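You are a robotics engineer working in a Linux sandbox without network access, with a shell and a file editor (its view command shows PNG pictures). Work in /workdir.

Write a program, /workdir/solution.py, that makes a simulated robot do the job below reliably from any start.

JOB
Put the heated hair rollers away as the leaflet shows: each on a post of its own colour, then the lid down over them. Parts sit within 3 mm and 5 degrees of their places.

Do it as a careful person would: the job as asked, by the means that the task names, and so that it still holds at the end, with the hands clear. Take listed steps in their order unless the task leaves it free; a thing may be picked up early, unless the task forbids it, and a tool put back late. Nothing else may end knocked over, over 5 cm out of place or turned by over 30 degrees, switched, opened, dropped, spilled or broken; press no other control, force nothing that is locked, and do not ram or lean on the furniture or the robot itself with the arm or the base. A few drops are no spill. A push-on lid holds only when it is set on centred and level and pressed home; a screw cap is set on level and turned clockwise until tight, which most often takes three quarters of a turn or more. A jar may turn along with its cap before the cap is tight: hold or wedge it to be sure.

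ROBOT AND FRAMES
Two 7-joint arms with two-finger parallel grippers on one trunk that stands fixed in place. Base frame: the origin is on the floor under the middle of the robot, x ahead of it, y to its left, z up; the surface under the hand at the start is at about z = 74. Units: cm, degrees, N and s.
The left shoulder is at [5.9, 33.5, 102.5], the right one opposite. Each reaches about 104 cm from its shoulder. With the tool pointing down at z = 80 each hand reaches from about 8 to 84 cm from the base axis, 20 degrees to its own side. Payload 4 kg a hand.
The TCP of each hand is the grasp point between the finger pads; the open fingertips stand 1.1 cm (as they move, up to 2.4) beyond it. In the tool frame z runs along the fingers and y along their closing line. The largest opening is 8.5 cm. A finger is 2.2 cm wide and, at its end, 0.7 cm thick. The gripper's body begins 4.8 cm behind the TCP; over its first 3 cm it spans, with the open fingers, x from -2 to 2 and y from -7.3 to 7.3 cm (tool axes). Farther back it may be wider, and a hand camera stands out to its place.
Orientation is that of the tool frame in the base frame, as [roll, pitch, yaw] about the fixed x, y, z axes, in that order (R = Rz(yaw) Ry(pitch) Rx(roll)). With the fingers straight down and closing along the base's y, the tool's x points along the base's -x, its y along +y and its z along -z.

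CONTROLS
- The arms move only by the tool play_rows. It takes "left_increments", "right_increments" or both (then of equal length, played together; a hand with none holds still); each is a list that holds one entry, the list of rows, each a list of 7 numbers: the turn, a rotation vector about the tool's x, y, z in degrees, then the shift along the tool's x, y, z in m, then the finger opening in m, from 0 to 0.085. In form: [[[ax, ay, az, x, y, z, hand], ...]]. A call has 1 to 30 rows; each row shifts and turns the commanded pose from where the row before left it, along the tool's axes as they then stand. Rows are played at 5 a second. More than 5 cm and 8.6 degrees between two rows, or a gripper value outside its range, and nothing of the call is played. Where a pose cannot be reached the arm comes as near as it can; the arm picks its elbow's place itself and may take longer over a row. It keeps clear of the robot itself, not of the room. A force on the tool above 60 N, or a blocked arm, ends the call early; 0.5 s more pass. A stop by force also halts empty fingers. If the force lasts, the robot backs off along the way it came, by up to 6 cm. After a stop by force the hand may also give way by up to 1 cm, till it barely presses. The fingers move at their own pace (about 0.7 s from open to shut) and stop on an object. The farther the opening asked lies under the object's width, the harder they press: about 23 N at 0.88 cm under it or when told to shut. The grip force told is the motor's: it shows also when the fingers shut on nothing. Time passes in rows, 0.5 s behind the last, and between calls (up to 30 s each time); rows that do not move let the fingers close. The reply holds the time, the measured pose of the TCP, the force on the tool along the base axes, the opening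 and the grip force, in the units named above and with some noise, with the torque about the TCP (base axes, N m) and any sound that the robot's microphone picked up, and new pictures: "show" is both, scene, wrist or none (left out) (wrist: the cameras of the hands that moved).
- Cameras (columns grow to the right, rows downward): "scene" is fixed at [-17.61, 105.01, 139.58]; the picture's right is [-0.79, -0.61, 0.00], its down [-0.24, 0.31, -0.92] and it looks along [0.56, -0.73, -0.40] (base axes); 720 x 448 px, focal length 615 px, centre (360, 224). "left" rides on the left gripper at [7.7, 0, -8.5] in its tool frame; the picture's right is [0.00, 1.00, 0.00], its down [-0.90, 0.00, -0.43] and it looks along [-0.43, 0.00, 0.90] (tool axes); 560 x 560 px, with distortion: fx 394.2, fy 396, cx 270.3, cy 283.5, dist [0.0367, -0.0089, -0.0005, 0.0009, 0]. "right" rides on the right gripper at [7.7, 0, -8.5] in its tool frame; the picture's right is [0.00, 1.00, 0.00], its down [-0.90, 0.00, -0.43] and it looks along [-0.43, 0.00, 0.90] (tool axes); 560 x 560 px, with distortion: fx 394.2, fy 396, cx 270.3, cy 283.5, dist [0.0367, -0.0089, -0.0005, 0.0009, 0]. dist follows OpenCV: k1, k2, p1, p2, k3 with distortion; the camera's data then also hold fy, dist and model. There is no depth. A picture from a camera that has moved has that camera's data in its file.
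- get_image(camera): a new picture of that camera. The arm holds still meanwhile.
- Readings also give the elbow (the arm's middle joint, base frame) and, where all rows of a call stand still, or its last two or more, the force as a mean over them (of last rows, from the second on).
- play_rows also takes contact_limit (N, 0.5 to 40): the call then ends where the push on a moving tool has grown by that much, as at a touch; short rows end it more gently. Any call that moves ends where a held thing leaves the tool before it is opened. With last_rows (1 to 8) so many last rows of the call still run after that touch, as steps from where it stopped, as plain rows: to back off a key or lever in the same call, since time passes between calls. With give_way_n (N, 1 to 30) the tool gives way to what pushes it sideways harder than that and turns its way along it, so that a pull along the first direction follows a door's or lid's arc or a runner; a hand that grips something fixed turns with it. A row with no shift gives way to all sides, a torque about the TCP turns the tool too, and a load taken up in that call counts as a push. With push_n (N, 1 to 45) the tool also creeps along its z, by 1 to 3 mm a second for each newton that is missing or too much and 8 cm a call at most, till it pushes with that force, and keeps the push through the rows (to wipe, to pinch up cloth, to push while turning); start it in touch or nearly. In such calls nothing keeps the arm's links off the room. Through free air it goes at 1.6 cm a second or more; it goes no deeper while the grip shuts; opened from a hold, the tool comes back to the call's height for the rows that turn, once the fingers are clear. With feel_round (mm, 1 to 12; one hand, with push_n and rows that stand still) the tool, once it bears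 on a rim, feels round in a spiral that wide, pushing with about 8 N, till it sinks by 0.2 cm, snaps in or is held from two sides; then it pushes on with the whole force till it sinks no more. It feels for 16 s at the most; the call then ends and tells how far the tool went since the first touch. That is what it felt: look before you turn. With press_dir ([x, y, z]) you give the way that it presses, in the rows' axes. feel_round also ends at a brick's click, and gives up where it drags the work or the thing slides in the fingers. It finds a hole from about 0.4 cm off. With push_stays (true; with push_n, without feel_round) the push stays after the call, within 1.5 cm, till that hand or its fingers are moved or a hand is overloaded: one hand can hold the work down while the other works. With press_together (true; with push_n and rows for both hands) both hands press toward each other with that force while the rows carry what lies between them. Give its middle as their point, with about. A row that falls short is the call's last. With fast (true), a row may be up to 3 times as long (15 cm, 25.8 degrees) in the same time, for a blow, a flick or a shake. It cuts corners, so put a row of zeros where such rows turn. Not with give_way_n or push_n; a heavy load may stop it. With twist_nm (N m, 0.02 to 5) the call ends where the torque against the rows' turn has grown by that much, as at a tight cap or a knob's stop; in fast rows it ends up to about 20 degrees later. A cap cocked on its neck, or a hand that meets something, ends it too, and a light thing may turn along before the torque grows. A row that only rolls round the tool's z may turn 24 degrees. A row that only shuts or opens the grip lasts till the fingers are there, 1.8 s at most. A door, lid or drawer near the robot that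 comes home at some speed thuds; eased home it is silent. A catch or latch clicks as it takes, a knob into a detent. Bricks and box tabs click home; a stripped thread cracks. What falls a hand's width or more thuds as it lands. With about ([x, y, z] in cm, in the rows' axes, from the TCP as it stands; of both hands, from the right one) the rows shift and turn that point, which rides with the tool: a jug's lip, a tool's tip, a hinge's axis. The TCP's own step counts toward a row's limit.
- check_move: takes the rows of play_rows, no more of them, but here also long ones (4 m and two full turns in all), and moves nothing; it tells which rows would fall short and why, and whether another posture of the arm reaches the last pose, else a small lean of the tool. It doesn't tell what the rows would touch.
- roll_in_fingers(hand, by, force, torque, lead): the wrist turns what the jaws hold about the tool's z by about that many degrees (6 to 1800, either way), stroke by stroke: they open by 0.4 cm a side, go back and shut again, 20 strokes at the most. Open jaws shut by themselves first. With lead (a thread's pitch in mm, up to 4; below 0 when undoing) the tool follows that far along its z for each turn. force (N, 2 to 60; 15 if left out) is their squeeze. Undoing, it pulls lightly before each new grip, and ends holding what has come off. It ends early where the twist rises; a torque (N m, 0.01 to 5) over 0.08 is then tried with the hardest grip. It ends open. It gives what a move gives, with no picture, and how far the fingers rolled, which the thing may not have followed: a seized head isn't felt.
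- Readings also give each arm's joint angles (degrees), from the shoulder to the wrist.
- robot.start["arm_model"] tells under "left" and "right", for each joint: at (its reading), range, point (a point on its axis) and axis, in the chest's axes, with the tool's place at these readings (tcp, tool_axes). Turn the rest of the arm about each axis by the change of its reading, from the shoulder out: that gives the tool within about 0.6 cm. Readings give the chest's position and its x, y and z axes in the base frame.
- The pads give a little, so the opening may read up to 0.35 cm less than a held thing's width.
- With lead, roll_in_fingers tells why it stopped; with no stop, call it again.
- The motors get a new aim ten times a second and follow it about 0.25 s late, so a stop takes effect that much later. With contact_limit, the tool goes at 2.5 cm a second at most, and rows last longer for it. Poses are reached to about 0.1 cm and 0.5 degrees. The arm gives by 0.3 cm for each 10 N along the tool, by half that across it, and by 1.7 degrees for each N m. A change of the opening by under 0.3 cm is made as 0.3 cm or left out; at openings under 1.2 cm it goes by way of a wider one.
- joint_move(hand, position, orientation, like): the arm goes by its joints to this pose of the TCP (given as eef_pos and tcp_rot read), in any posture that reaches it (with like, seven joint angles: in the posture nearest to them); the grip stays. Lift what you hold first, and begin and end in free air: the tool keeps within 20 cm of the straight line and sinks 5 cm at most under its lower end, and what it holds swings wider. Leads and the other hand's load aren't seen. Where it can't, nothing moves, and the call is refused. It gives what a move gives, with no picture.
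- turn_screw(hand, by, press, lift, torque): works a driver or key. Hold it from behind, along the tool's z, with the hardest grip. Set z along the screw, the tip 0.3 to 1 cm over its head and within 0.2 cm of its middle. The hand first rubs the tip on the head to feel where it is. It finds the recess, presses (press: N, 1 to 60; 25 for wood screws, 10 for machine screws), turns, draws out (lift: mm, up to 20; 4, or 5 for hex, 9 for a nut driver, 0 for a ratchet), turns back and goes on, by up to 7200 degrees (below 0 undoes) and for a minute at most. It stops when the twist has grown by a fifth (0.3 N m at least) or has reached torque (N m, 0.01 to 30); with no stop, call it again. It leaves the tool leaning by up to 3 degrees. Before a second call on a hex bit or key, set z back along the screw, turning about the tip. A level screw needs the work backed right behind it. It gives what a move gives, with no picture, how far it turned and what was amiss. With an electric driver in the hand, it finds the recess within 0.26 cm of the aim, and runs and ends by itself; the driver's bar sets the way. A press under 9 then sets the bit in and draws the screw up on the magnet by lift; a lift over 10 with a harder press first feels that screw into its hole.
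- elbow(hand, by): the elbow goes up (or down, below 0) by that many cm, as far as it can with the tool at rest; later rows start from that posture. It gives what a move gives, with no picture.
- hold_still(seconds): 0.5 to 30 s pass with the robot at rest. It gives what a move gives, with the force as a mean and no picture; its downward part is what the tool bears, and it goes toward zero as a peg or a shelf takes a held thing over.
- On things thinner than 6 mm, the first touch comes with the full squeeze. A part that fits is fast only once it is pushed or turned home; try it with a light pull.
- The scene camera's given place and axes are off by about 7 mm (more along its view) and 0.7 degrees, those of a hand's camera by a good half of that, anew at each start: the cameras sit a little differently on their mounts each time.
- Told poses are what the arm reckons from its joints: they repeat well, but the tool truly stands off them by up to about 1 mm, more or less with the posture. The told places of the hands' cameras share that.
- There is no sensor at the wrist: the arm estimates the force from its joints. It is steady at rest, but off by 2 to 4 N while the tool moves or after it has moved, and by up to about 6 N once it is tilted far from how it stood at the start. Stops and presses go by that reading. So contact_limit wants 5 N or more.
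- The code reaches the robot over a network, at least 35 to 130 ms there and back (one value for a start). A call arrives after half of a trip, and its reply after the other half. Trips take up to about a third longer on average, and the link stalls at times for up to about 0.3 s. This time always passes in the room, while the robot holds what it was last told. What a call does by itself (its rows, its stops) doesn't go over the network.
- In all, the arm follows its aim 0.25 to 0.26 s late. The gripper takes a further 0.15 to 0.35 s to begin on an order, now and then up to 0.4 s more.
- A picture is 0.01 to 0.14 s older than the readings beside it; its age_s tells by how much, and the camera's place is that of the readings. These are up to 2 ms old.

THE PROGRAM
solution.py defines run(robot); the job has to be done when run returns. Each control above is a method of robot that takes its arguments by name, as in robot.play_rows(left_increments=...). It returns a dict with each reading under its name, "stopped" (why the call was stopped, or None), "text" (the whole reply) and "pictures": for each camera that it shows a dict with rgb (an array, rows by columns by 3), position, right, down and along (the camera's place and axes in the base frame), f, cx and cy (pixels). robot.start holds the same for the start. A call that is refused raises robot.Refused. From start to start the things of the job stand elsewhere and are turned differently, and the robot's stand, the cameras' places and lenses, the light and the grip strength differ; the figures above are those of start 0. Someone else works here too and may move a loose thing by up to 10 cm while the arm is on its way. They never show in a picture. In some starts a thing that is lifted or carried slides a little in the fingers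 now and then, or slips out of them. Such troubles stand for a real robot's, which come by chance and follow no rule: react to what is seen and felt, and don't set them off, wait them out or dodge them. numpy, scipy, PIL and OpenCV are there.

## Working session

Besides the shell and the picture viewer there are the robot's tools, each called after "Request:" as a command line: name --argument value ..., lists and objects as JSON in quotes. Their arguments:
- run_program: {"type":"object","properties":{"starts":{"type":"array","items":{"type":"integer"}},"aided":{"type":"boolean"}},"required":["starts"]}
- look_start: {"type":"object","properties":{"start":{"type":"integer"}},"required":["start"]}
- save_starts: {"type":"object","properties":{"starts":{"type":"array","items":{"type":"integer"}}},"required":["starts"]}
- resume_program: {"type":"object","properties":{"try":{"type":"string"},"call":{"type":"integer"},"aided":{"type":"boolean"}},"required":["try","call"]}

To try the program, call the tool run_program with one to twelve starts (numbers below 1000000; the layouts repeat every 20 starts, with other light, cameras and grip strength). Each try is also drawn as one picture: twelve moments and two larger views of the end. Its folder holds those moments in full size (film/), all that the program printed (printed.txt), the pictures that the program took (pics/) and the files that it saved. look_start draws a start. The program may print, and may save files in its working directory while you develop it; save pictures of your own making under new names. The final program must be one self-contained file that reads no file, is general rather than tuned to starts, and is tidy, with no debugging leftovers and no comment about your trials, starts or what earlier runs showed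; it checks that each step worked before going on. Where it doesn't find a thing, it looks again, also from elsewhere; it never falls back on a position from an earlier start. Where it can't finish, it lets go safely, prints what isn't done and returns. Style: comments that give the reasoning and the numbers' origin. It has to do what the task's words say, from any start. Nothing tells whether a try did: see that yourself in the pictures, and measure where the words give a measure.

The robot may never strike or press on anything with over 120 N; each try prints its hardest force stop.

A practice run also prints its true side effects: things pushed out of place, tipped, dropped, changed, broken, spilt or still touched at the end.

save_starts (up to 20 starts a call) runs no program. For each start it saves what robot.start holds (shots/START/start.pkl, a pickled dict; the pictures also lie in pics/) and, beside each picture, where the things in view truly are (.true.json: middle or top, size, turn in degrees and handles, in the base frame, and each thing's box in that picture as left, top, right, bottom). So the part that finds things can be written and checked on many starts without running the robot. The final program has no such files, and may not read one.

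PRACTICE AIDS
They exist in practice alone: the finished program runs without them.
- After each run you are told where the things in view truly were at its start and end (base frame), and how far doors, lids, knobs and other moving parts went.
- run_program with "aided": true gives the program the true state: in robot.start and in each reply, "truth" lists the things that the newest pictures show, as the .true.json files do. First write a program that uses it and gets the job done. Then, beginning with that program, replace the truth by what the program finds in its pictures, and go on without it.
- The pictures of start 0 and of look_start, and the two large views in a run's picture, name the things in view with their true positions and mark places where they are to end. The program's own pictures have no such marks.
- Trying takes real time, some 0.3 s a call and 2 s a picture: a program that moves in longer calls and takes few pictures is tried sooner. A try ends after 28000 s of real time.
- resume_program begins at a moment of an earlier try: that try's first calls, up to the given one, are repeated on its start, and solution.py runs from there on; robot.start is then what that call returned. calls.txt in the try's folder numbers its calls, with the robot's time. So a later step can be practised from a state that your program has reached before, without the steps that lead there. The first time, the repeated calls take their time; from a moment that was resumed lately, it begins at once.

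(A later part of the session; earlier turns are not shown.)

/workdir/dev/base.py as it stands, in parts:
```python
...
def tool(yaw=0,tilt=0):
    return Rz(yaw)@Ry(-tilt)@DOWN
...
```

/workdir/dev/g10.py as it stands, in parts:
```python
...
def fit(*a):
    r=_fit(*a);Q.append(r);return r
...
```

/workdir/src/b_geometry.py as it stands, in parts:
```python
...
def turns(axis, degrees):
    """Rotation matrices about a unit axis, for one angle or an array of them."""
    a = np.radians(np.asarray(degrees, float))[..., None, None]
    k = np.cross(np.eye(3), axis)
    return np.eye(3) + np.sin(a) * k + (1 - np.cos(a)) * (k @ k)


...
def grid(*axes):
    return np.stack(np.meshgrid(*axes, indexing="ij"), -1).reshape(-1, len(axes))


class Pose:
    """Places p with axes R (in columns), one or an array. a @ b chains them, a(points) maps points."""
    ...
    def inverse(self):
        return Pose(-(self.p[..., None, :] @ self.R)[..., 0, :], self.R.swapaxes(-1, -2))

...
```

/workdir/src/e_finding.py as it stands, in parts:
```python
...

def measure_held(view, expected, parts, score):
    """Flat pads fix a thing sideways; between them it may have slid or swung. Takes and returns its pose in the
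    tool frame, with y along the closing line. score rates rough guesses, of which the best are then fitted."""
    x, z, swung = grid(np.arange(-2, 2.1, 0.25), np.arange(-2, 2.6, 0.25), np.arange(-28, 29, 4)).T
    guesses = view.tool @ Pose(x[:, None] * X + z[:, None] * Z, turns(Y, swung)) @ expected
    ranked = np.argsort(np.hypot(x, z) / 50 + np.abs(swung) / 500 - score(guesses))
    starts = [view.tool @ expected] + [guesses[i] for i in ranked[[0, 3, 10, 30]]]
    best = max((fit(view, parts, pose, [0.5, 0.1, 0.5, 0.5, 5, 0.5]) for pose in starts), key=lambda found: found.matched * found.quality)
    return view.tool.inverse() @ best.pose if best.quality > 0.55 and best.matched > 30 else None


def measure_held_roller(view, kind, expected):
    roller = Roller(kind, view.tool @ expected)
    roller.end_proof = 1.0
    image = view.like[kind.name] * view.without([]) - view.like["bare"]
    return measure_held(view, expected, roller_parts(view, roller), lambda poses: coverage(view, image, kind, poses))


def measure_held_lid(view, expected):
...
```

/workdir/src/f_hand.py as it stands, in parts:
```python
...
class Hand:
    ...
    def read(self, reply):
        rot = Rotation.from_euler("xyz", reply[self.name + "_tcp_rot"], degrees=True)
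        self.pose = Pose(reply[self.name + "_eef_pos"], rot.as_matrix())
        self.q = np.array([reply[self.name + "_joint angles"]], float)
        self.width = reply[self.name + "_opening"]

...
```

```bash
cd /workdir; cat src/f_hand.py src/g_plan.py
```

```text
# ---------------------------------------------------------------- moving a hand

def backed_off(tool):
    """10 cm away from a grip, up and back in the plane of the fingers; from there the camera sees the thing."""
    return tool + 5 * (unit(Z - tool.y[2] * tool.y) - tool.z)


class Hand:
    """One arm. Rows are steps from the commanded pose, so that pose is kept here as aim."""

    def __init__(self, robot, name, world):
        self.robot, self.name, self.world = robot, name, world
        self.arm = Arm(robot.start, name)
        self.side = np.sign(self.arm.shoulder[1])
        self.trunk = [box((-40, -18, 0), (12, 18, 200)), rod(self.arm.shoulder * [1, 1, 0], self.arm.shoulder, 6.0)]
        self.read(robot.start)
        self.aim, self.opening = self.pose, 8.5
        self.load = []              # solids in the tool frame
        self.mount = Pose()         # the camera's true pose in its told one
        self.cast, self.green_seen = np.array([0.08, -0.04]), 3000     # a usual colour cast, till more of the board is seen
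        self.other = None
        self.dice = np.random.default_rng(0)

    # ---- the robot's controls

    def read(self, reply):
        rot = Rotation.from_euler("xyz", reply[self.name + "_tcp_rot"], degrees=True)
        self.pose = Pose(reply[self.name + "_eef_pos"], rot.as_matrix())
        self.q = np.array([reply[self.name + "_joint angles"]], float)
        self.width = reply[self.name + "_opening"]

    def play(self, path, **stops):
        """Runs through the poses; False if the robot ended the move early."""
        steps = join(self.aim, path)[:-1].inverse() @ join(path)
        rows = np.column_stack([Rotation.from_matrix(np.array(steps.R)).as_rotvec(degrees=True), steps.p / 100,
                                np.full(len(steps), self.opening / 100)])
        for first in range(0, len(rows), 30):
            reply = self.robot.play_rows(**{self.name + "_increments": [rows[first:first + 30].tolist()]}, **stops)
            self.read(reply)
            if reply["stopped"] or "out of reach" in reply["text"]:
                self.aim = self.pose
                return False
        self.aim = join(path)[-1]
        return True

    def set_jaws(self, opening):
        if opening != self.opening:
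            self.opening = opening
            self.play(self.aim)

    def joint_move(self, q):
        tool = self.arm.forward(q[None])[2][0]
        angles = Rotation.from_matrix(np.array(tool.R)).as_euler("xyz", degrees=True)
        reply = self.robot.joint_move(hand=self.name, position=tool.p.tolist(), orientation=angles.tolist(), like=q.tolist())
        self.read(reply)
        self.aim = self.pose if reply["stopped"] else tool
        return not reply["stopped"]

    # ---- keeping clear

    def body(self, q, grow=0.0):
        """This arm as obstacles for the other one."""
        shoulder, elbow, wrist, back = (point[0] for point in self.arm.links(q))
        return [rod(shoulder, elbow + 6 * unit(elbow - shoulder), 6.0 + grow), rod(elbow, wrist, 6.0 + grow),
                rod(wrist, back, 5.5 + grow), box(np.array([-6, -7.5, -18]) - grow, np.array([10, 7.5, 2.5]) + grow,
                                                  self.arm.forward(q)[2][0])]

    def outline(self):
        """Points on the hand and its load, in the tool frame."""
        return np.vstack([hand_points(round(self.width, 1))[0]] + [solid.skin(1.5) for solid in self.load])

    def lifted(self, tools, extra=0.0):
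        """The tool poses, raised until hand and load pass over everything on the table."""
        lowest = tools(self.outline())[..., 2].min(-1)
        return tools + np.maximum(0, CLEAR + extra - lowest)[..., None] * Z

    def arm_gaps(self, q, solids):
        """For each posture, the gaps round balls along the links: 6.5 cm in radius at the elbow, 4.7 at the wrist."""
        shoulder, elbow, wrist, back = self.arm.links(q)
        balls = np.stack([a + share * (b - a) for a, b in ((shoulder, elbow), (elbow, wrist), (wrist, back))
                          for share in (0.4, 0.7, 1.0)], 1)
        radii = np.array([5.5, 5.5, 6.5, 5.5, 5.0, 4.7, 4.7, 4.7, 4.7])
        return np.min([solid.distance(balls) for solid in solids + self.trunk], 0) - radii

    def stands(self, tool):
        """The postures for a tool pose that are 15 degrees from the joints' ends, 3 cm from the room
        and 6 cm from the other arm where it parks."""
        q, parked = self.arm.postures(tool), self.other.body(self.other.rest_posture(), 3.0)
        if not len(q) or min(solid.distance(tool(hand_points(8.5)[0])).min() for solid in parked) < 3:
            return q[:0]
        solids = self.world.furniture() + self.world.things() + parked
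        return q[(self.arm.freedom(q) > 15) & (self.arm_gaps(q, solids).min(1) > 3)]

    def safe(self, q, hand_too=True):
        """Whether along these postures the arm keeps 2 cm from everything and the hand 1 cm from the room.
        A part that starts nearer than that must only not get nearer."""
        solids = self.world.furniture() + self.other.body(self.other.q)
        gaps = self.arm_gaps(q, solids + self.world.things())
        if (gaps < np.minimum(2.0, gaps[0] - 0.2)).any():
            return False
        if hand_too:
            points = self.arm.forward(q)[2](self.outline())
            gaps = np.min([solid.distance(points) for solid in solids + self.trunk], 0)
        return not hand_too or not (gaps < np.minimum(1.0, gaps[0] - 0.2)).any()

    def trace(self, q, *paths):
        """The postures that rows along the paths will lead to, or None if the arm cannot follow."""
        postures = [q]
        if paths:
            path = join(*paths)
            # 10 degrees from the joints' ends, since the forecast is good to a few.
            least = min(10, self.arm.freedom(q)[0] - 1)
            for i in range(len(path)):
                postures.append(self.arm.follow(postures[-1], path[i]))
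                if (self.arm.stretch(path[i]) > 0.99 or self.arm.freedom(postures[-1])[0] < least
                        or np.abs(postures[-1] - postures[-2]).max() > 20):
                    return None
        return np.vstack(postures)

    def can_go_on(self, q, paths):
        postures = self.trace(q, *paths)
        return postures is not None and self.safe(postures, hand_too=False)

    # ---- ways through free air: up, over the things, down

    def by_rows(self, goal, then):
        """Along a straight line, the wrist rolling either way round."""
        for extra in (0, 9):
            up, over = self.lifted(self.aim, extra), self.lifted(goal, extra)
            for long_way in (False, True):
                path = join(line(self.aim, up), self.lifted(line(up, over, long_way), extra), line(over, goal))
                postures = self.trace(self.q, path)
                if postures is not None and self.safe(postures) and self.can_go_on(postures[-1:], then):
                    return [(self.play, path)]
        return None

    def sweep(self, *corners):
        """Stops for joint moves along straight lines between the postures, or None if that is not safe."""
        q = np.vstack([np.linspace(a, b, 24, endpoint=False) for a, b in zip(corners, corners[1:])] + [corners[-1]])
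        tools = self.arm.forward(q)[2]
        lowest = tools(self.outline())[..., 2].min(1)
        if lowest.min() < min(CLEAR, lowest[0]) - 0.7 or self.arm.freedom(q[1:]).min() < 2 or not self.safe(q):
            return None
        # joint_move allows 20 cm off the straight line and 5 cm under its lower end; shorter pieces keep to that.
        for span in (24, 12, 8, 4):
            pieces = [tools.p[i:i + span + 1] for i in range(0, len(q) - 1, span)]
            if all(norm(p - np.linspace(p[0], p[-1], len(p))).max() < 15 and p[:, 2].min() > p[[0, -1], 2].min() - 3
                   for p in pieces):
                break
        return q[span::span]

    def by_joints(self, goal, then, detour=False):
        """Slower, but it chooses the posture: near the present one, far from the joints' ends, the elbow high.
        Where the straight sweep is not safe, sweeps by way of postures scattered round its middle are tried."""
        rises = [line(self.aim, self.lifted(self.aim, extra)) for extra in (4, 0)] + [join(self.aim)]
        rise = next((path for path in rises if self.can_go_on(self.q, [path])), rises[-1])
        first = self.trace(self.q, rise)
        first = self.q[0] if first is None else first[-1]
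        ends = []
        for over in (self.lifted(goal, 4), self.lifted(goal)):
            q = self.stands(over)
            if len(q):
                merit = 3 * self.arm.freedom(q) + 25 * self.arm.links(q)[1][:, 2] - np.abs(q - first).sum(1)
                good = (end for end in q[np.argsort(-merit)] if self.can_go_on(end[None], [line(over, goal), *then]))
                ends += islice(good, 3)
        for attempt in range(int(detour), 25):
            for end in ends:
                middle = (first + end) / 2 + self.dice.normal(0, 1, 7) * [15, 15, 20, 15, 15, 20, 0]
                stops = self.sweep(first, middle, end) if attempt else self.sweep(first, end)
                if stops is not None:
                    return [(self.play, rise)] + [(self.joint_move, q) for q in stops] + [(self.slide, goal)]
        return None

    def slide(self, goal, step=3.5, **stops):
        return self.play(line(self.aim, goal, step=step), **stops)

    def travel(self, goal, *then, rows=True):
        """Goes to the goal in a posture from which the paths then can follow; False if there is no safe way."""
        for attempt in range(4):
            steps = rows and self.by_rows(goal, then) or self.by_joints(goal, then, detour=attempt > 0)
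            if not steps:
                break
            try:
                if all(move(argument) for move, argument in steps):
                    return True
                raise Mishap(f"the {self.name} arm was stopped on its way")
            except self.robot.Refused:
                pass                # the robot's own check found fault with a joint move: another way is sought
        return False

    def rest_pose(self):
        """High and as far to its own side as the wall allows, out of the other arm's way and view."""
        y = max(self.arm.shoulder[1] + 22 * self.side, self.world.board.p[1] - SIDE_WALL + 14)
        return Pose((44, y, TABLE + 31), turns(Z, 100 * self.side) @ DOWN)

    def rest_posture(self):
        return self.arm.rough_postures(join(self.rest_pose()), 0, 1)

    def park(self):
        if norm(self.aim.p - self.rest_pose().p) > 1 and not self.travel(self.rest_pose(), rows=False):
            raise Mishap(f"the {self.name} arm finds no way to the side")

    def choices(self, tools, costs):
        """The tool poses that this arm can take, also backed off and raised, as (cost, index), the cheapest first.
        A nearly straight arm follows badly; long turns of the joints and nearness to their ends cost too."""
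        high = tools.raised_to(CLEAR + 7)
        stretch = np.maximum(self.arm.stretch(tools), self.arm.stretch(high))
        q = self.arm.rough_postures(tools, 0, self.q[0, 5])
        costs = (costs + np.where(stretch > 0.985, np.inf, 60 * np.maximum(0, stretch - 0.93))
                 + np.abs(q - self.q).max(1) / 150 + np.maximum(0, 40 - self.arm.freedom(q)) / 20)
        for i in np.argsort(costs)[:np.isfinite(costs).sum()]:
            if all(len(self.stands(tool)) for tool in (tools[i], high[i], backed_off(tools[i]).raised_to(CLEAR + 3))):
                yield costs[i], i


# ---------------------------------------------------------------- choosing how to move a roller

Grip = namedtuple("Grip", "tool width cost")            # tool: its pose in the roller's frame
Plan = namedtuple("Plan", "cost roller hand grip aims")  # aims: the kinds of places to try, in order
SPINS = Pose(R=turns(Z, np.arange(0, 360, 15)))
WIDER_TO_TAKE, WIDER_TO_LEAVE = 1.2, 0.6                 # opening over the roller's width


def side_grip(roller, lean):
    """Across the roller near its closed end, the tool leaning by so much from the roller's axis.
    The fingers cover the top 2 cm, which leaves most of it free to sink between its neighbours."""
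    R, radius = turns(Y, lean) @ DOWN, roller.kind.radius
    depth, past = np.interp(abs(lean), [30, 75, 90], [1.0, 2.1, 3.1]), 1.0
    if abs(roller.pose.z[2]) < 0.7:
        # The corner of a fingertip (1.1 cm from its middle) is to stay 0.3 cm over the table.
        past = min(past, (radius - 0.3 - 1.1 * abs(R[2, 2])) / abs(R[0, 2]))
    p = (LENGTH / 2 - depth) * Z + (past - finger_tip(2 * radius)) * R[:, 2]
    return Grip(Pose(p, R), 2 * radius, (min(abs(lean), abs(abs(lean) - 90)) / 22) ** 2)


def end_grip(past):
    """By its two ends, for a lying roller that has no room beside it."""
    return Grip(Pose((finger_tip(LENGTH) - past) * X, np.array([-Y, Z, -X]).T), LENGTH, 6 - past)


def stances(world, spots, grip, opening, but=None, surcharge=0.0):
    """All tool poses that hold a roller at the spots with this grip, turned about its axis, and their costs."""
    tools = spots[:, None] @ SPINS @ grip.tool
    # Only level jaws come down on both sides of a roller at once.
    costs = (np.reshape(surcharge, (-1, 1)) + 12 * np.abs(tools.y[..., 2])).ravel()
    tools = join(tools)
    from_above = (tools.z[:, 2] < -0.1) & (np.abs(tools.y[:, 2]) < 0.6)
    costs[~from_above] = np.inf
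    if from_above.any():
        costs[from_above] += world.crowding(tools[from_above], round(opening, 1), but)
    return tools, costs


def pick_stances(world, roller, grip):
    return stances(world, join(roller.pose), grip, grip.width + WIDER_TO_TAKE, roller)


def drop_stances(world, spots, surcharge, grip):
    return stances(world, spots, grip, grip.width + WIDER_TO_LEAVE, None, surcharge)


def places(world, hands, kind, aim):
    """Poses for a roller, with a surcharge for each: on the free posts of its colour, or standing or lying on a bare
    place near the arm that is nearest to those posts. Lying, it should point so that a hand can stand it up."""
    seats = join(*(post.seat(world.heater) for post in world.free_posts(kind) or world.posts))
    if aim == "post":
        return seats, 0.0
    shoulder = min((hand.arm.shoulder for hand in hands), key=lambda s: norm(seats.p - s).min())
    spots = world.free_spots(shoulder)
    if aim == "stand":
        return Pose(spots[:14] + LENGTH / 2 * Z), 0.0
    spots = spots[:7, None]
    poses = join(Pose(spots + kind.radius * Z, lying(heading(shoulder - spots) + [0, 40, -40, 90, -90])))
    surcharge = np.full(len(poses), 40.0)
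    for sequel, extra in (("post", 0), ("stand", 8)):
        targets = places(world, hands, kind, sequel)
        for grip in grips(Roller(kind, poses[0]), sequel)[:2]:
            drops = drop_stances(world, *targets, grip)
            able = [(hand, cost) for hand in hands for cost, _ in islice(hand.choices(*drops), 1)]
            for i in range(len(poses) * bool(able)):
                picks = pick_stances(world, Roller(kind, poses[i]), grip)
                surcharge[i] = min([surcharge[i]] + [extra + drop + pick for hand, drop in able
                                                     for pick, _ in islice(hand.choices(*picks), 1)])
    return poses, surcharge


def grips(roller, aim):
    if roller.upright():
        return [side_grip(roller, lean) for lean in (0, 15, -15, 30, -30, 42)]
    if aim != "lay":
        return [side_grip(roller, lean) for lean in ((45, -45) if aim == "post" else (55, 65, 72))]
    return ([side_grip(roller, sign * lean) for lean in (90, 70, 110, 125, 140) for sign in (1, -1)]
            + [end_grip(past) for past in (0.6, 0.0)])


def best_plan(world, hands, rollers, aims):
    """The cheapest way to get one of the rollers to a place of the first kind in aims, or None."""
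    best, (spots, surcharge), drops = None, places(world, hands, rollers[0].kind, aims[0]), {}
    for roller in rollers:
        for grip in grips(roller, aims[0]):
            if not len(spots) or best and best.cost <= grip.cost:
                continue
            picks = pick_stances(world, roller, grip)
            for hand in hands:
                pick = next(hand.choices(*picks), None)
                if pick is None or best and best.cost <= grip.cost + pick[0]:
                    continue
                key = grip.tool.p.tobytes() + grip.tool.R.tobytes()
                if key not in drops:
                    drops[key] = drop_stances(world, spots, surcharge, grip)
                drop = next(hand.choices(*drops[key]), None)
                if drop and (best is None or grip.cost + pick[0] + drop[0] < best.cost):
                    best = Plan(grip.cost + pick[0] + drop[0], roller, hand, grip, aims)
    return best


def plan_move(world, hands, kind):
    """Straight onto a post where one grip reaches both ends. Else the roller is first stood up, or brought
    within the other arm's reach, or laid down pointing at the robot; at worst a neighbour makes way."""
    own = [roller for roller in world.loose if roller.kind is kind]
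    standing, lain = [r for r in own if r.upright()], [r for r in own if not r.upright()]
    tries = [(standing, ("post", "stand")), (lain, ("post", "stand", "lay")), (standing, ("stand",)),
             (lain, ("stand", "lay")), (lain, ("lay",))]
    for roller in sorted(world.loose, key=lambda r: min(norm(r.pose.p - o.pose.p) for o in own)):
        if roller not in own and min(norm(roller.pose.p - o.pose.p) for o in own) < 10:
            tries.append(([roller], ("stand",) if roller.upright() else ("lay",)))
    return next(filter(None, (best_plan(world, hands, rollers, aims) for rollers, aims in tries if rollers)), None)
```

```bash
cd /workdir; cat dev/aided_job.py dev/lab.py dev/g10.py dev/g11.py dev/g4.py; cat dev/fake.py dev/fk.sh
```

```text
import pickle, time
np.set_printoptions(precision=2,suppress=True,linewidth=200)
def fill(w,T):
    for t in T:
        c=np.array(t['centre'])
        if t['name']=='roller board': w.board=Pose([c[0],c[1],74]);w.leaflet=(c[1]-22,c[1]+22)
    if w.board is None: w.board=Pose([68,10,74]);w.leaflet=(-10,32.3)
    old=w.loose;w.loose=[]
    for t in T:
        c=np.array(t['centre'])
        if t['name']=='roller heater': w.heater=Pose([c[0],c[1],t['foot_top_z'][0]],turns(Z,t['yaw']+90))@Pose([.12,0,0])
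        elif 'lid' in t['name']: w.lid=Pose([c[0],c[1],t['foot_top_z'][0]],turns(Z,t['yaw']+90))
        elif t['name'].endswith('roller') and c[2]<79:
            k=[k for k in KINDS if k.name in t['name']][0]
            o=[o for o in old if o.kind is k and norm(o.pose.p-c)<2 and o not in w.loose]
            if t['tilt']<45: R=np.eye(3)
            elif o and not o[0].upright(): h=heading(o[0].pose.z);R=lying(h+wrap(t['yaw']-h,90))
            else:
                d=c-w.board.p;e=np.abs(d[:2])-BOARD[:2]/2;out=heading(d*(X if e[0]>e[1] else Y));R=lying(out+wrap(t['yaw']-out,90))
            if o: o[0].pose=Pose(c,R);w.loose.append(o[0])
            else: w.loose.append(Roller(k,Pose(c,R)))
    new=[o for o in w.loose if o not in old]
    for o in old:
        if o not in w.loose:
            m=[n for n in new if n.kind is o.kind and norm(n.pose.p-o.pose.p)<12]
            if m: print('TRUTH MOVED',o.kind.name,o.pose.p,m[0].pose.p);new.remove(m[0])
            else: w.loose.append(o)
class Spy:
    def __init__(s,r): s.r=r;s.start=r.start;s.Refused=r.Refused;s.last=r.start
    def __getattr__(s,n):
        def f(**k):
            try: r=getattr(s.r,n)(**k)
            except s.r.Refused as e: print('  REFUSED',n,e,np.array(k.get('like',0)));raise
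            if n!='get_image':
                s.last=r;h=k.get('hand') or ('left' if 'left_increments' in k else 'right')
                extra=[l for l in r['text'].split('\n') if not l.startswith(('left_','right_','time','chest','truth')) and 'allow a turn' not in l]
                print(f"  {r['time']:6.1f} {n[:5]} {h[0]} n={len(k.get(h+'_increments',[[]])[0])} {k.get('contact_limit','')}",r[h+'_eef_pos'],r[h+'_tcp_rot'],'F',r[h+'_wrist_force'],'w',r[h+'_opening'],np.round(r[h+'_joint angles']).astype(int),extra or '')
            return r
        return f
def run(robot):
    robot=Spy(robot);w=World();fill(w,robot.start['truth']);shots=[]
    H=[Hand(robot,n,w) for n in('left','right')];H[0].other,H[1].other=H[1],H[0];state=dict(held=None,target=None)
    def keep(h,tag,r):
        P=r['pictures'][h.name]
        shots.append(dict(tag=tag,cam=h.name,pic={k:(cv2.imencode('.png',v)[1] if k=='rgb' else v) for k,v in P.items()},truth=r['truth'],p=np.array(h.pose.p),R=np.array(h.pose.R),width=h.width,filled=[p.filled for p in w.posts],
            oq=h.other.q,q=h.q,held=state['held'],target=state['target'],loose=[(o.kind.name,np.array(o.pose.p),np.array(o.pose.R)) for o in w.loose],heater=(np.array(w.heater.p),np.array(w.heater.R)),lid=w.lid and (np.array(w.lid.p),np.array(w.lid.R)) if False else None if w.lid is None else (np.array(w.lid.p),np.array(w.lid.R)),board=np.array(w.board.p)))
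    def look(h,tag,upd=True):
        r=robot.get_image(camera=h.name)
        if upd: fill(w,r['truth'])
        keep(h,tag,r);print('look',len(shots)-1,tag)
        return r['truth']
    def near(T,p):
        t=min(T,key=lambda t:norm(np.array(t['centre'])-p));return t['name'],t['centre'],t['tilt'],t['yaw']
    def gaze(h,point,dist,yaw,lean,tag):
        d=np.array([0,15,-15,30,-30,60,-60,180]);R=turns(Y,-lean)@turns(Z,yaw+d)@DOWN;tools=Pose(point-dist*R[:,:,2],R)
        for _,i in islice(h.choices(tools,np.abs(d)/5.),3):
            if h.travel(tools[i]): return look(h,tag)
        print('NOGAZE')
    try:
        for h in H: keep(h,'start',robot.start)
        for h in H: h.read(robot.elbow(hand=h.name,by=10));h.slide(h.aim.raised_to(TABLE+42));look(h,'high')
        for h in H:
            h.other.park();s=h.side;c=w.heater(HEATER[2]*Z)
            gaze(h,w.board((-2,30*s,0)),32,100*s,0,'side')
            for off,dist,yaw,lean in((5*s,28,100*s,0),(0,20,160*s,28),(-3*s,18,-100*s,0),(0,22,-100*s,20)): gaze(h,c+off*Y,dist,yaw,lean,'calib')
        for n in range(30):
            kind=next((k for k in KINDS if w.free_posts(k) and any(o.kind is k for o in w.loose)),None)
            if kind is None: break
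            p=plan_move(w,H,kind)
            if p is None: print('NOPLAN');w.loose=[o for o in w.loose if o.kind is not kind];continue
            h=p.hand;print('==',p.roller.kind.name,p.roller.pose.p,p.roller.upright(),h.name,p.aims,angle(p.grip.tool.z,-Z),p.grip.width)
            h.other.park();h.set_jaws(p.grip.width+WIDER_TO_TAKE)
            tools,c=pick_stances(w,p.roller,p.grip)
            for k,(c1,i) in enumerate(islice(h.choices(tools,c),6)):
                T=tools[i];down=line(backed_off(T),T);up=line(T,T.raised_to(CLEAR+7))
                if h.travel(backed_off(T),down,up): break
            else: print('NOROUTE pick');break
            b=p.roller.pose;G=b.inverse()@T;state['target']=(kind.name,np.array(b.p),np.array(b.R));look(h,'hover')
            if p.roller not in w.loose or norm(p.roller.pose.p-b.p)>.3: print('MOVED');continue
            h.play(line(h.aim,T+.5*(backed_off(T).p-T.p)));look(h,'near')
            if p.roller not in w.loose or norm(p.roller.pose.p-b.p)>.3: print('MOVED near');h.slide(backed_off(T));continue
            T=p.roller.pose@G
            h.play(line(h.aim,T),contact_limit=8);print('left to go',h.pose.p-T.p);h.set_jaws(0);g=p.grip.tool.inverse();state['held']=(p.roller.kind.name,np.array(g.p),np.array(g.R));state['target']=None
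            w.loose.remove(p.roller);h.load=[Roller(p.roller.kind,g).solid()]
            sp,su=places(w,H,p.roller.kind,p.aims[0]);tools,c=drop_stances(w,sp,su,p.grip)
            try:
                for k2,(c2,i) in enumerate(islice(h.choices(tools,c),6)):
                    D=tools[i];down=line(h.lifted(D),D);up=line(D,backed_off(D))
                    if h.travel(h.lifted(D),down,up): break
                else: print('NOROUTE place');break
                TR=look(h,'over',False);ex=(h.pose@g).p;t=near(TR,ex);print('HELD',t,ex)
                j=i//len(SPINS);off=ex-t[1];D=D+off*(np.abs(off)>.15)
                if not h.play(line(h.aim,D+(POST+.6 if p.aims[0]=='post' else 1.5)*Z)): raise Mishap('stopped')
            except Mishap as e:
                print('MISHAP',e);h.load=[];state['held']=None;h.set_jaws(8.5);look(h,'lost');h.slide(h.aim.raised_to(TABLE+32));look(h,'lost');continue
            TR=look(h,'low',False);ex=(h.pose@g).p;print('HELD',near(TR,ex),ex)
            ok=h.play(line(h.aim,D+-.1*Z,step=1),contact_limit=8);print('left to go',h.pose.p-D.p)
            h.set_jaws(p.grip.width+WIDER_TO_LEAVE);h.load=[];state['held']=None;h.play(line(h.aim,backed_off(D)))
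            if p.aims[0]=='post': w.free_posts(kind)[j].filled=True
            else: w.loose.append(Roller(p.roller.kind,sp[j]))
            TR=look(h,'after');print('RESULT',near(TR,sp[j].p),sp[j].p)
        h=H[0];h.other.park();h.set_jaws(4.0)
        G=Pose((LID[2]+.3+2.4)*Z,turns(Z,90)@DOWN);two=Pose(R=turns(Z,[0,180]))
        gaze(h,w.heater(HEATER[2]*Z),24,100,0,'check')
        for k in range(2):
            tools=w.lid@two@G
            for _,i in h.choices(tools,np.zeros(2)):
                T=tools[i]
                if h.travel(T+12*Z,line(T+12*Z,T)): break
            look(h,'lid hover')
        h.play(line(h.aim,T+4*Z));look(h,'lid near');h.play(line(h.aim,T),contact_limit=8);h.set_jaws(0);TR=look(h,'lid gripped');print(near(TR,w.lid.p+5*Z))
        h.load=lid_solids(G.inverse());w.lid=None;tools=w.heater@Pose(LEDGE*Z)@two@G
        for _,i in h.choices(tools,np.zeros(2)):
            D=tools[i]
            if h.travel(h.lifted(D),line(h.lifted(D),D)): break
        TR=look(h,'lid over',False);print([t for t in TR if 'lid' in t['name']],(h.pose@G.inverse()).p)
        h.play(line(h.aim,D+2*Z));look(h,'lid low',False)
        h.play(line(h.aim,D+-1.0*Z,step=.3),contact_limit=8);print('left to go',h.pose.p-D.p)
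        h.play(line(h.aim,h.aim+-1.5*Z,step=.15),contact_limit=30);print('left to go',h.pose.p-D.p)
        h.set_jaws(4);h.load=[];h.play(line(h.aim,D+12*Z));TR=look(h,'lid after');print([t for t in TR if 'lid' in t['name'] or 'heater' in t['name']])
    except Mishap as e: print('MISHAP END',e)
    finally:
        pickle.dump(shots,open('shots.pkl','wb'))
import sys,pickle,glob,time,os
for f in 'a_head b_geometry c_arm d_world e_vision e_finding f_hand g_plan'.split():
    if os.path.exists(f'src/{f}.py'): exec(compile(open(f'src/{f}.py').read(),f,'exec'))
np.set_printoptions(precision=2,suppress=True,linewidth=200)
class R0: pass
def load(n):
    f=sorted(glob.glob(f'runs/*start{n}/shots.pkl'))[-1] if isinstance(n,int) else n
    S=pickle.load(open(f,'rb'));k=int(f.split('start')[1].split('/')[0])%20
    r=R0();r.start=pickle.load(open(f'shots/{k}/start.pkl','rb'));w=World()
    H={h:Hand(r,h,w) for h in('left','right')};H['left'].other,H['right'].other=H['right'],H['left']
    return S,w,H
def mk(s,H):
    h=H[s['cam']];h.pose=Pose(s['p'],s['R']);h.width=s['width'];h.q=s['q'];h.other.q=s['oq']
    return View(dict(s['pic'],rgb=cv2.imdecode(s['pic']['rgb'],1)),h)
KN={k.name:k for k in KINDS}
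def setw(w,s):
    w.board=Pose(s['board']);w.leaflet=(w.board.p[1]-22,w.board.p[1]+22);w.heater=Pose(*s['heater']);w.lid=s['lid'] and Pose(*s['lid'])
    w.loose=[Roller(KN[k],Pose(p,R)) for k,p,R in s['loose']]
    for p,f in zip(w.posts,s['filled']): p.filled=f
def draw(view,items,sc=2,crop=None):
    im=cv2.resize(view.picture['rgb'][:,:,::-1].copy(),None,fx=sc,fy=sc,interpolation=cv2.INTER_CUBIC)
    for pose,parts,bl in items:
        for p in parts:
            pts,_=view.outline(pose,p);pts=pts[view.sees(pose(pts),bl)]
            for u in view.pixels(pose(pts)): cv2.circle(im,tuple(((u+.5)*sc-.5).round().astype(int)),1 if sc>1 else 0,(0,255,255),-1)
    return im
def tile(t,cols,out='view/a.jpg'):
    t=list(t)
    while len(t)%cols:t.append(t[0]*0)
    cv2.imwrite(out,np.vstack([np.hstack(t[i:i+cols]) for i in range(0,len(t),cols)]),[cv2.IMWRITE_JPEG_QUALITY,93])
STARTS=[21,22,23,25,26,27,29,33,34,39]

def calibrated(n,H):
    f=f'view/M{n}.pkl'
    if os.path.exists(f):
        x=pickle.load(open(f,'rb'));H['left'].mount=nudge(x[:6]);H['right'].mount=nudge(x[6:])
exec(open('dev/lab.py').read())
_fit=fit;Q=[]
def fit(*a):
    r=_fit(*a);Q.append(r);return r
E=[]
for n in eval(sys.argv[1]):
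    S,w,H=load(n);calibrated(n,H);[mk(x,H) for x in S[:4]]
    for i,s in enumerate(S):
        if n==33 and i>69: continue
        if s['tag'] in('over','low'):
            setw(w,s);v=mk(s,H);K=KN[s['held'][0]];g=Pose(*s['held'][1:]);Q.clear();t0=time.process_time();m=measure_held_roller(v,K,g);dt=time.process_time()-t0
            c=(v.tool@g).p;t=min((t for t in s['truth'] if K.name in t['name']),key=lambda t:norm(c-t['centre']))
            q=max(Q,key=lambda f:f.matched*f.quality)
            if m is None: print(n,i,K.name,'NONE',[(int(f.matched),round(f.quality,2)) for f in Q],c-t['centre']);continue
            P=v.tool@m;err=P.p-t['centre'];tilt=angle(P.z,Z);slide=norm(c-t['centre']);lean=angle(g.z,-Z)
            v.load=[Roller(K,P).solid()];h=measure_heater(w,v,w.heater) if s['tag']=='low' and P.p[2]>85 else 'x'
            E.append([*(err@v.tool.R),tilt-t['tilt'],slide,q.quality,dt])
            if norm(err)>.2 or abs(tilt-t['tilt'])>2.5 or q.quality<.7 or h is None: print(n,i,s['tag'],K.name,f'lean {lean:.0f} slide {slide:.1f}','err',err,f"tilt {tilt:.1f} {t['tilt']} q {q.quality:.2f} m {q.matched}",'NOHEATER' if h is None else '',flush=True)
        elif s['tag'] in('lid gripped','lid over','lid low'):
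            setw(w,s);v=mk(s,H);g=Pose(11.3*Z,turns(Z,90)@DOWN).inverse();Q.clear();m=measure_held_lid(v,g);t=[t for t in s['truth'] if 'lid' in t['name']][0];q=max(Q,key=lambda f:f.matched*f.quality)
            if m is None: print(n,i,s['tag'],'NONE',[(int(f.matched),round(f.quality,2)) for f in Q]);continue
            P=v.tool@m;v.load=[lid_solids(P)[1]];h=measure_heater(w,v,w.heater) if s['tag']!='lid gripped' else None
            print(n,i,s['tag'],'err',(P(5.3*Z)-t['centre'])@v.tool.R,'tilt',angle(P.z,Z).round(1),t['tilt'],'yaw',wrap(heading(P.x)-t['yaw']-90,180).round(1),'m',m.p,f'q {q.quality:.2f} {q.matched}','heater',h and h.p-w.heater.p)
print(np.percentile(np.array(E),[1,10,50,90,99],axis=0))
exec(open('dev/lab.py').read())
_fit=fit;Q=[]
def fit(*a):
    r=_fit(*a);Q.append(r);return r
t=[]
for a in sys.argv[1:]:
    n,i=map(int,a.split(':'));S,w,H=load(n);calibrated(n,H);[mk(x,H) for x in S[:4]];s=S[i];setw(w,s);v=mk(s,H)
    K=KN[s['held'][0]];g=Pose(*s['held'][1:]);Q.clear();m=measure_held_roller(v,K,g);f=max(Q,key=lambda f:f.matched*f.quality)
    r=Roller(K,v.tool@g);r.end_proof=1;P=roller_parts(v,r);e,_=v.edges(f.pose,P,[],3)
    c=v.pixels(r.pose.p);sc=1.6;M=np.array([[sc,0,230-c[0]*sc],[0,sc,230-c[1]*sc]])
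    rgb=(255*(v.picture['rgb'][:,:,::-1]/255.)**.7).astype(np.uint8)
    im=cv2.warpAffine(rgb,M,(460,460),flags=cv2.INTER_CUBIC)
    lk=cv2.warpAffine((np.dstack([v.like['bare']*.5,(1-v.without([]))*.3,v.like[K.name]])*255).clip(0,255).astype(np.uint8),M,(460,460))
    for part in P:
        pts,_=v.outline(f.pose,part);pts=pts[v.sees(f.pose(pts))]
        for u in v.pixels(f.pose(pts)): cv2.circle(im,tuple((M@[*u,1]).round().astype(int)),1,(0,255,255),-1)
    for u in e.pixels: cv2.circle(im,tuple((M@[*u,1]).round().astype(int)),1,(255,0,0),-1)
    cv2.putText(im,a,(5,18),0,.6,(0,255,255));t.append(np.vstack([im,lk]))
tile(t,4)
# fresh detection in every view, against the truth
exec(open('dev/lab.py').read())
tags=sys.argv[2].split(',');N=dict(ok=0,miss=0,false=0,views=0);ERR=[];T0=time.process_time();bad=[]
for n in eval(sys.argv[1]):
    S,w,H=load(n);calibrated(n,H);lf=None
    for i,s in enumerate(S):
        if s['tag'] not in tags or n==33 and i>69: continue
        setw(w,s)
        if lf is None:
            b=w.board;see_room(w,[mk(x,H) for x in S[:4]]);lf=w.leaflet;w.board=b
        w.leaflet=lf;v=mk(s,H);true=w.loose;vis={}
        for o in true: vis[o]=v.share(o.kind.name,o.solid().skin(1.5),blockers_of(w,v,o))[0]
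        w.loose=[];see_rollers(w,v);N['views']+=1;msg=[]
        for o in w.loose:
            t=min((t for t in true if t.kind is o.kind),key=lambda t:norm(o.pose.p-t.pose.p),default=None);d=norm(o.pose.p-t.pose.p) if t else 99
            if d>1.0 or o.upright()!=t.upright(): N['false']+=1;msg.append(('FALSE',o.kind.name,o.pose.p.round(1).tolist(),bool(o.upright()),round(float(d),1),t and round(float(vis[t]),2)))
            else:
                N['ok']+=1;vis[t]=0;ERR.append((v.scale(o.pose.p),o.upright(),d,angle(o.pose.z,t.pose.z),o.end_proof))
                if o.end_proof>.4 and angle(o.pose.z,t.pose.z)>90: msg.append(('END',o.kind.name,o.pose.p.round(1).tolist(),round(float(o.end_proof),2)))
        for t in true:
            if vis[t]>.75: N['miss']+=1;msg.append(('miss',t.kind.name,t.pose.p.round(1).tolist(),bool(t.upright())))
        if msg: print(n,i,s['tag'],msg,flush=True)
E=np.array(ERR,float);print(N,(time.process_time()-T0)/N['views'])
for up in(1,0):
  for lo,hi in((0,9),(9,14),(14,99)):
    B=E[(E[:,1]==up)&(E[:,0]>lo)&(E[:,0]<=hi)]
    if len(B): print(up,lo,len(B),'d',np.percentile(B[:,2],[50,90,100]),'ang',np.percentile(np.abs(wrap(B[:,3],180)),[50,90,100]),'proof',np.percentile(B[:,4],[10,50,90]))
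"""kinematic stand-in for the robot, to exercise the planner"""
import sys,pickle,json,glob,time
for f in 'a_head b_geometry c_arm d_world f_hand g_plan'.split(): exec(compile(open(f'src/{f}.py').read(),f,'exec'))
np.set_printoptions(precision=1,suppress=True,linewidth=200)
class Fake:
    class Refused(Exception): pass
    def __init__(s,start):
        s.start=start;s.arm={h:Arm(start,h) for h in('left','right')};s.q={h:np.array([start[h+'_joint angles']],float) for h in s.arm}
        s.cmd={h:s.arm[h].forward(s.q[h])[2][0] for h in s.arm};s.op={h:8.5 for h in s.arm};s.t=0;s.jm=0;s.start=dict(start,**s.reply())
    def reply(s):
        r=dict(stopped=None,text='')
        for h in s.arm:
            r[h+'_eef_pos']=s.cmd[h].p.copy();r[h+'_tcp_rot']=Rotation.from_matrix(np.array(s.cmd[h].R)).as_euler('xyz',degrees=True);r[h+'_joint angles']=s.q[h][0];r[h+'_opening']=s.op[h];r[h+'_wrist_force']=[0,0,0]
        return r
    def play_rows(s,left_increments=None,right_increments=None,**kw):
        h='left' if left_increments else 'right'
        for r in (left_increments or right_increments)[0]:
            r=np.array(r);assert norm(r[:3])<8.6 and norm(r[3:6])<.05,r
            s.cmd[h]=s.cmd[h]@nudge(np.r_[r[3:6]*100,r[:3]]);s.q[h]=s.arm[h].follow(s.q[h],s.cmd[h]);s.op[h]=r[6]*100;s.t+=.2
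        s.t+=.6;return s.reply()
    def elbow(s,hand,by):
        a=s.arm[hand];s.q[hand]=a.follow(a.rough_postures(join(s.cmd[hand]),0,s.q[hand][0,5]),s.cmd[hand]);s.t+=2;return s.reply()
    def joint_move(s,hand,position,orientation,like):
        s.t+=np.abs(s.q[hand]-like).max()/20+1;s.jm+=1;s.q[hand]=np.array([like]);s.cmd[hand]=Pose(position,Rotation.from_euler('xyz',orientation,degrees=True).as_matrix());return s.reply()
def things(s):
    T={}
    for f in glob.glob(f'shots/{s}/pics/*.true.json'):
        for t in json.load(open(f))['things']: T[t['name'],tuple(t['centre'])]=t
    return list(T.values())
def fill(w,T):
    w.loose=[]
    for t in T:
        c=np.array(t['centre'])
        if t['name']=='roller board': w.board=Pose([c[0],c[1],74]);w.leaflet=(c[1]-21.2,c[1]+21.2)
    if w.board is None: w.board=Pose([68,10,74]);w.leaflet=(-10,32.3)
    for t in T:
        c=np.array(t['centre'])
        if t['name']=='roller heater': w.heater=Pose([c[0],c[1],t['foot_top_z'][0]],turns(Z,t['yaw']+90))@Pose([.12,0,0])
        elif 'lid' in t['name']: w.lid=Pose([c[0],c[1],t['foot_top_z'][0]],turns(Z,t['yaw']+90))
        elif t['name'].endswith('roller'):
            k=[k for k in KINDS if k.name in t['name']][0]
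            if t['tilt']<45: R=np.eye(3)
            else:
                d=c-w.board.p;e=np.abs(d[:2])-BOARD[:2]/2;out=heading(d*(X if e[0]>e[1] else Y));R=lying(out+wrap(t['yaw']-out,90));c[2]=74+k.radius
            w.loose.append(Roller(k,Pose(c,R)))
DBG={}
def sim(s,verbose=True):
    r=Fake(pickle.load(open(f'shots/{s}/start.pkl','rb')));w=World();fill(w,things(s))
    H=[Hand(r,n,w) for n in('left','right')];H[0].other,H[1].other=H[1],H[0];t0=time.time();log=[]
    for h in H: h.read(r.elbow(h.name,10))
    for n in range(22):
        kind=next((k for k in KINDS if w.free_posts(k) and any(o.kind is k for o in w.loose)),None)
        if kind is None: break
        p=plan_move(w,H,kind)
        if p is None: log.append('NOPLAN '+kind.name+str([o.pose.p for o in w.loose if o.kind is kind]));w.loose=[o for o in w.loose if o.kind is not kind];continue
        h=p.hand;DBG.update(locals());h.other.park();h.set_jaws(p.grip.width+WIDER_TO_TAKE)
        tools,c=pick_stances(w,p.roller,p.grip)
        for k,(c1,i) in enumerate(islice(h.choices(tools,c),6)):
            T=tools[i];down=line(backed_off(T),T);up=line(T,T.raised_to(CLEAR+7))
            if h.travel(backed_off(T),down,up): break
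        else: log.append('NOROUTE pick');DBG.update(locals());break
        h.play(down);h.set_jaws(p.grip.width);w.loose.remove(p.roller);h.load=[Roller(p.roller.kind,p.grip.tool.inverse()).solid()]
        sp,su=places(w,H,p.roller.kind,p.aims[0]);tools,c=drop_stances(w,sp,su,p.grip)
        for k2,(c2,i) in enumerate(islice(h.choices(tools,c),6)):
            D=tools[i];down=line(h.lifted(D),D);up=line(D,backed_off(D))
            if h.travel(h.lifted(D),down,up): break
        else: log.append('NOROUTE place');break
        h.play(down);h.set_jaws(p.grip.width+WIDER_TO_LEAVE);h.load=[];h.play(up)
        j=i//len(SPINS)
        if p.aims[0]=='post': w.free_posts(kind)[j].filled=True
        else: w.loose.append(Roller(p.roller.kind,sp[j]))
        log.append(f"{p.roller.kind.name[:2]}{'' if p.roller.upright() else 'L'}>{p.aims[0]}:{h.name[0]}{angle(p.grip.tool.z,-Z):.0f}{'E' if p.grip.width>6 else ''}({c1:.0f},{c2:.0f}){'!'*(k+k2)}"+(str(sp[j].p[:2]) if p.aims[0]!='post' else ''))
    print(s,f'cpu {time.time()-t0:.0f} t {r.t:.0f} jm {r.jm}',' '.join(log),flush=True)
if __name__=='__main__':
    for s in eval(sys.argv[1]):
        try: sim(s)
        except Mishap as e: print(s,e,DBG["log"])
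export OMP_NUM_THREADS=1; python dev/fake.py "range(0,10)" > view/f0.txt 2>&1 & python dev/fake.py "range(10,20)" > view/f1.txt 2>&1; wait; cat view/f0.txt view/f1.txt | sed -E 's/ [a-z]{2}>post:[lr][0-9]+\([0-9]+,[0-9]+\)( |$)/ . /g; s/ [a-z]{2}>post:[lr][0-9]+\([0-9]+,[0-9]+\)( |$)/ . /g'
```

```bash
cd /workdir; python - <<'E'
s=open('src/e_finding.py').read()
i=s.index('def measure_held(view')
s=s[:i]+'''def measure_held(view, expected, parts, score):
    """Takes and returns a thing's pose in the tool frame; its y is along the closing line, where the flat pads
    fix it. Between them it may have slid, most likely the way its weight pulls. Only where that does not fit
    are all slides and swings rated by score, and the best of them fitted."""
    def best_of(starts, sigma):
        return max((fit(view, parts, pose, sigma) for pose in starts), key=lambda found: found.matched * found.quality)

    best = best_of([view.tool @ expected + -sunk * Z for sunk in (0, 0.5, 1.0)], [0.1, 0.06, 0.4, 0.3, 1.0, 0.5])
    if best.quality < 0.8:
        x, z, swung = grid(np.arange(-2, 2.1, 0.25), np.arange(-2, 2.6, 0.25), np.arange(-28, 29, 4)).T
        guesses = view.tool @ Pose(x[:, None] * X + z[:, None] * Z, turns(Y, swung)) @ expected
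        ranked = np.argsort(np.hypot(x, z) / 50 + np.abs(swung) / 500 - score(guesses))
        other = best_of([guesses[i] for i in ranked[[0, 3, 10, 30]]], [0.5, 0.1, 0.5, 0.5, 5, 0.5])
        best = other if other.quality > best.quality + 0.15 and other.matched > best.matched else best
    return view.tool.inverse() @ best.pose if best.quality > 0.45 and best.matched > 30 else None


'''+s[s.index('def measure_held_roller'):]
open('src/e_finding.py','w').write(s)
E
export OMP_NUM_THREADS=1; python dev/g10.py "STARTS[:5]" > view/o1.txt 2>&1 & python dev/g10.py "STARTS[5:]" > view/o2.txt 2>&1; wait; cat view/o1.txt view/o2.txt | grep -v lid
```

```text
[[-0.16 -0.14 -0.14 -0.92  0.02  0.68  0.02]
 [-0.08 -0.07 -0.05 -0.36  0.05  0.74  0.02]
 [-0.   -0.01  0.02  0.35  0.09  0.88  0.03]
 [ 0.1   0.05  0.12  0.83  0.18  0.94  0.11]
 [ 0.19  0.08  0.3   2.25  0.63  0.98  0.12]]
[[-0.23 -0.11 -0.13 -0.82  0.02  0.57  0.02]
 [-0.08 -0.07 -0.09 -0.5   0.05  0.76  0.02]
 [-0.   -0.   -0.01  0.36  0.09  0.87  0.03]
 [ 0.07  0.06  0.08  1.16  0.17  0.94  0.1 ]
 [ 0.16  0.11  0.23  2.36  0.26  0.97  0.11]]
```

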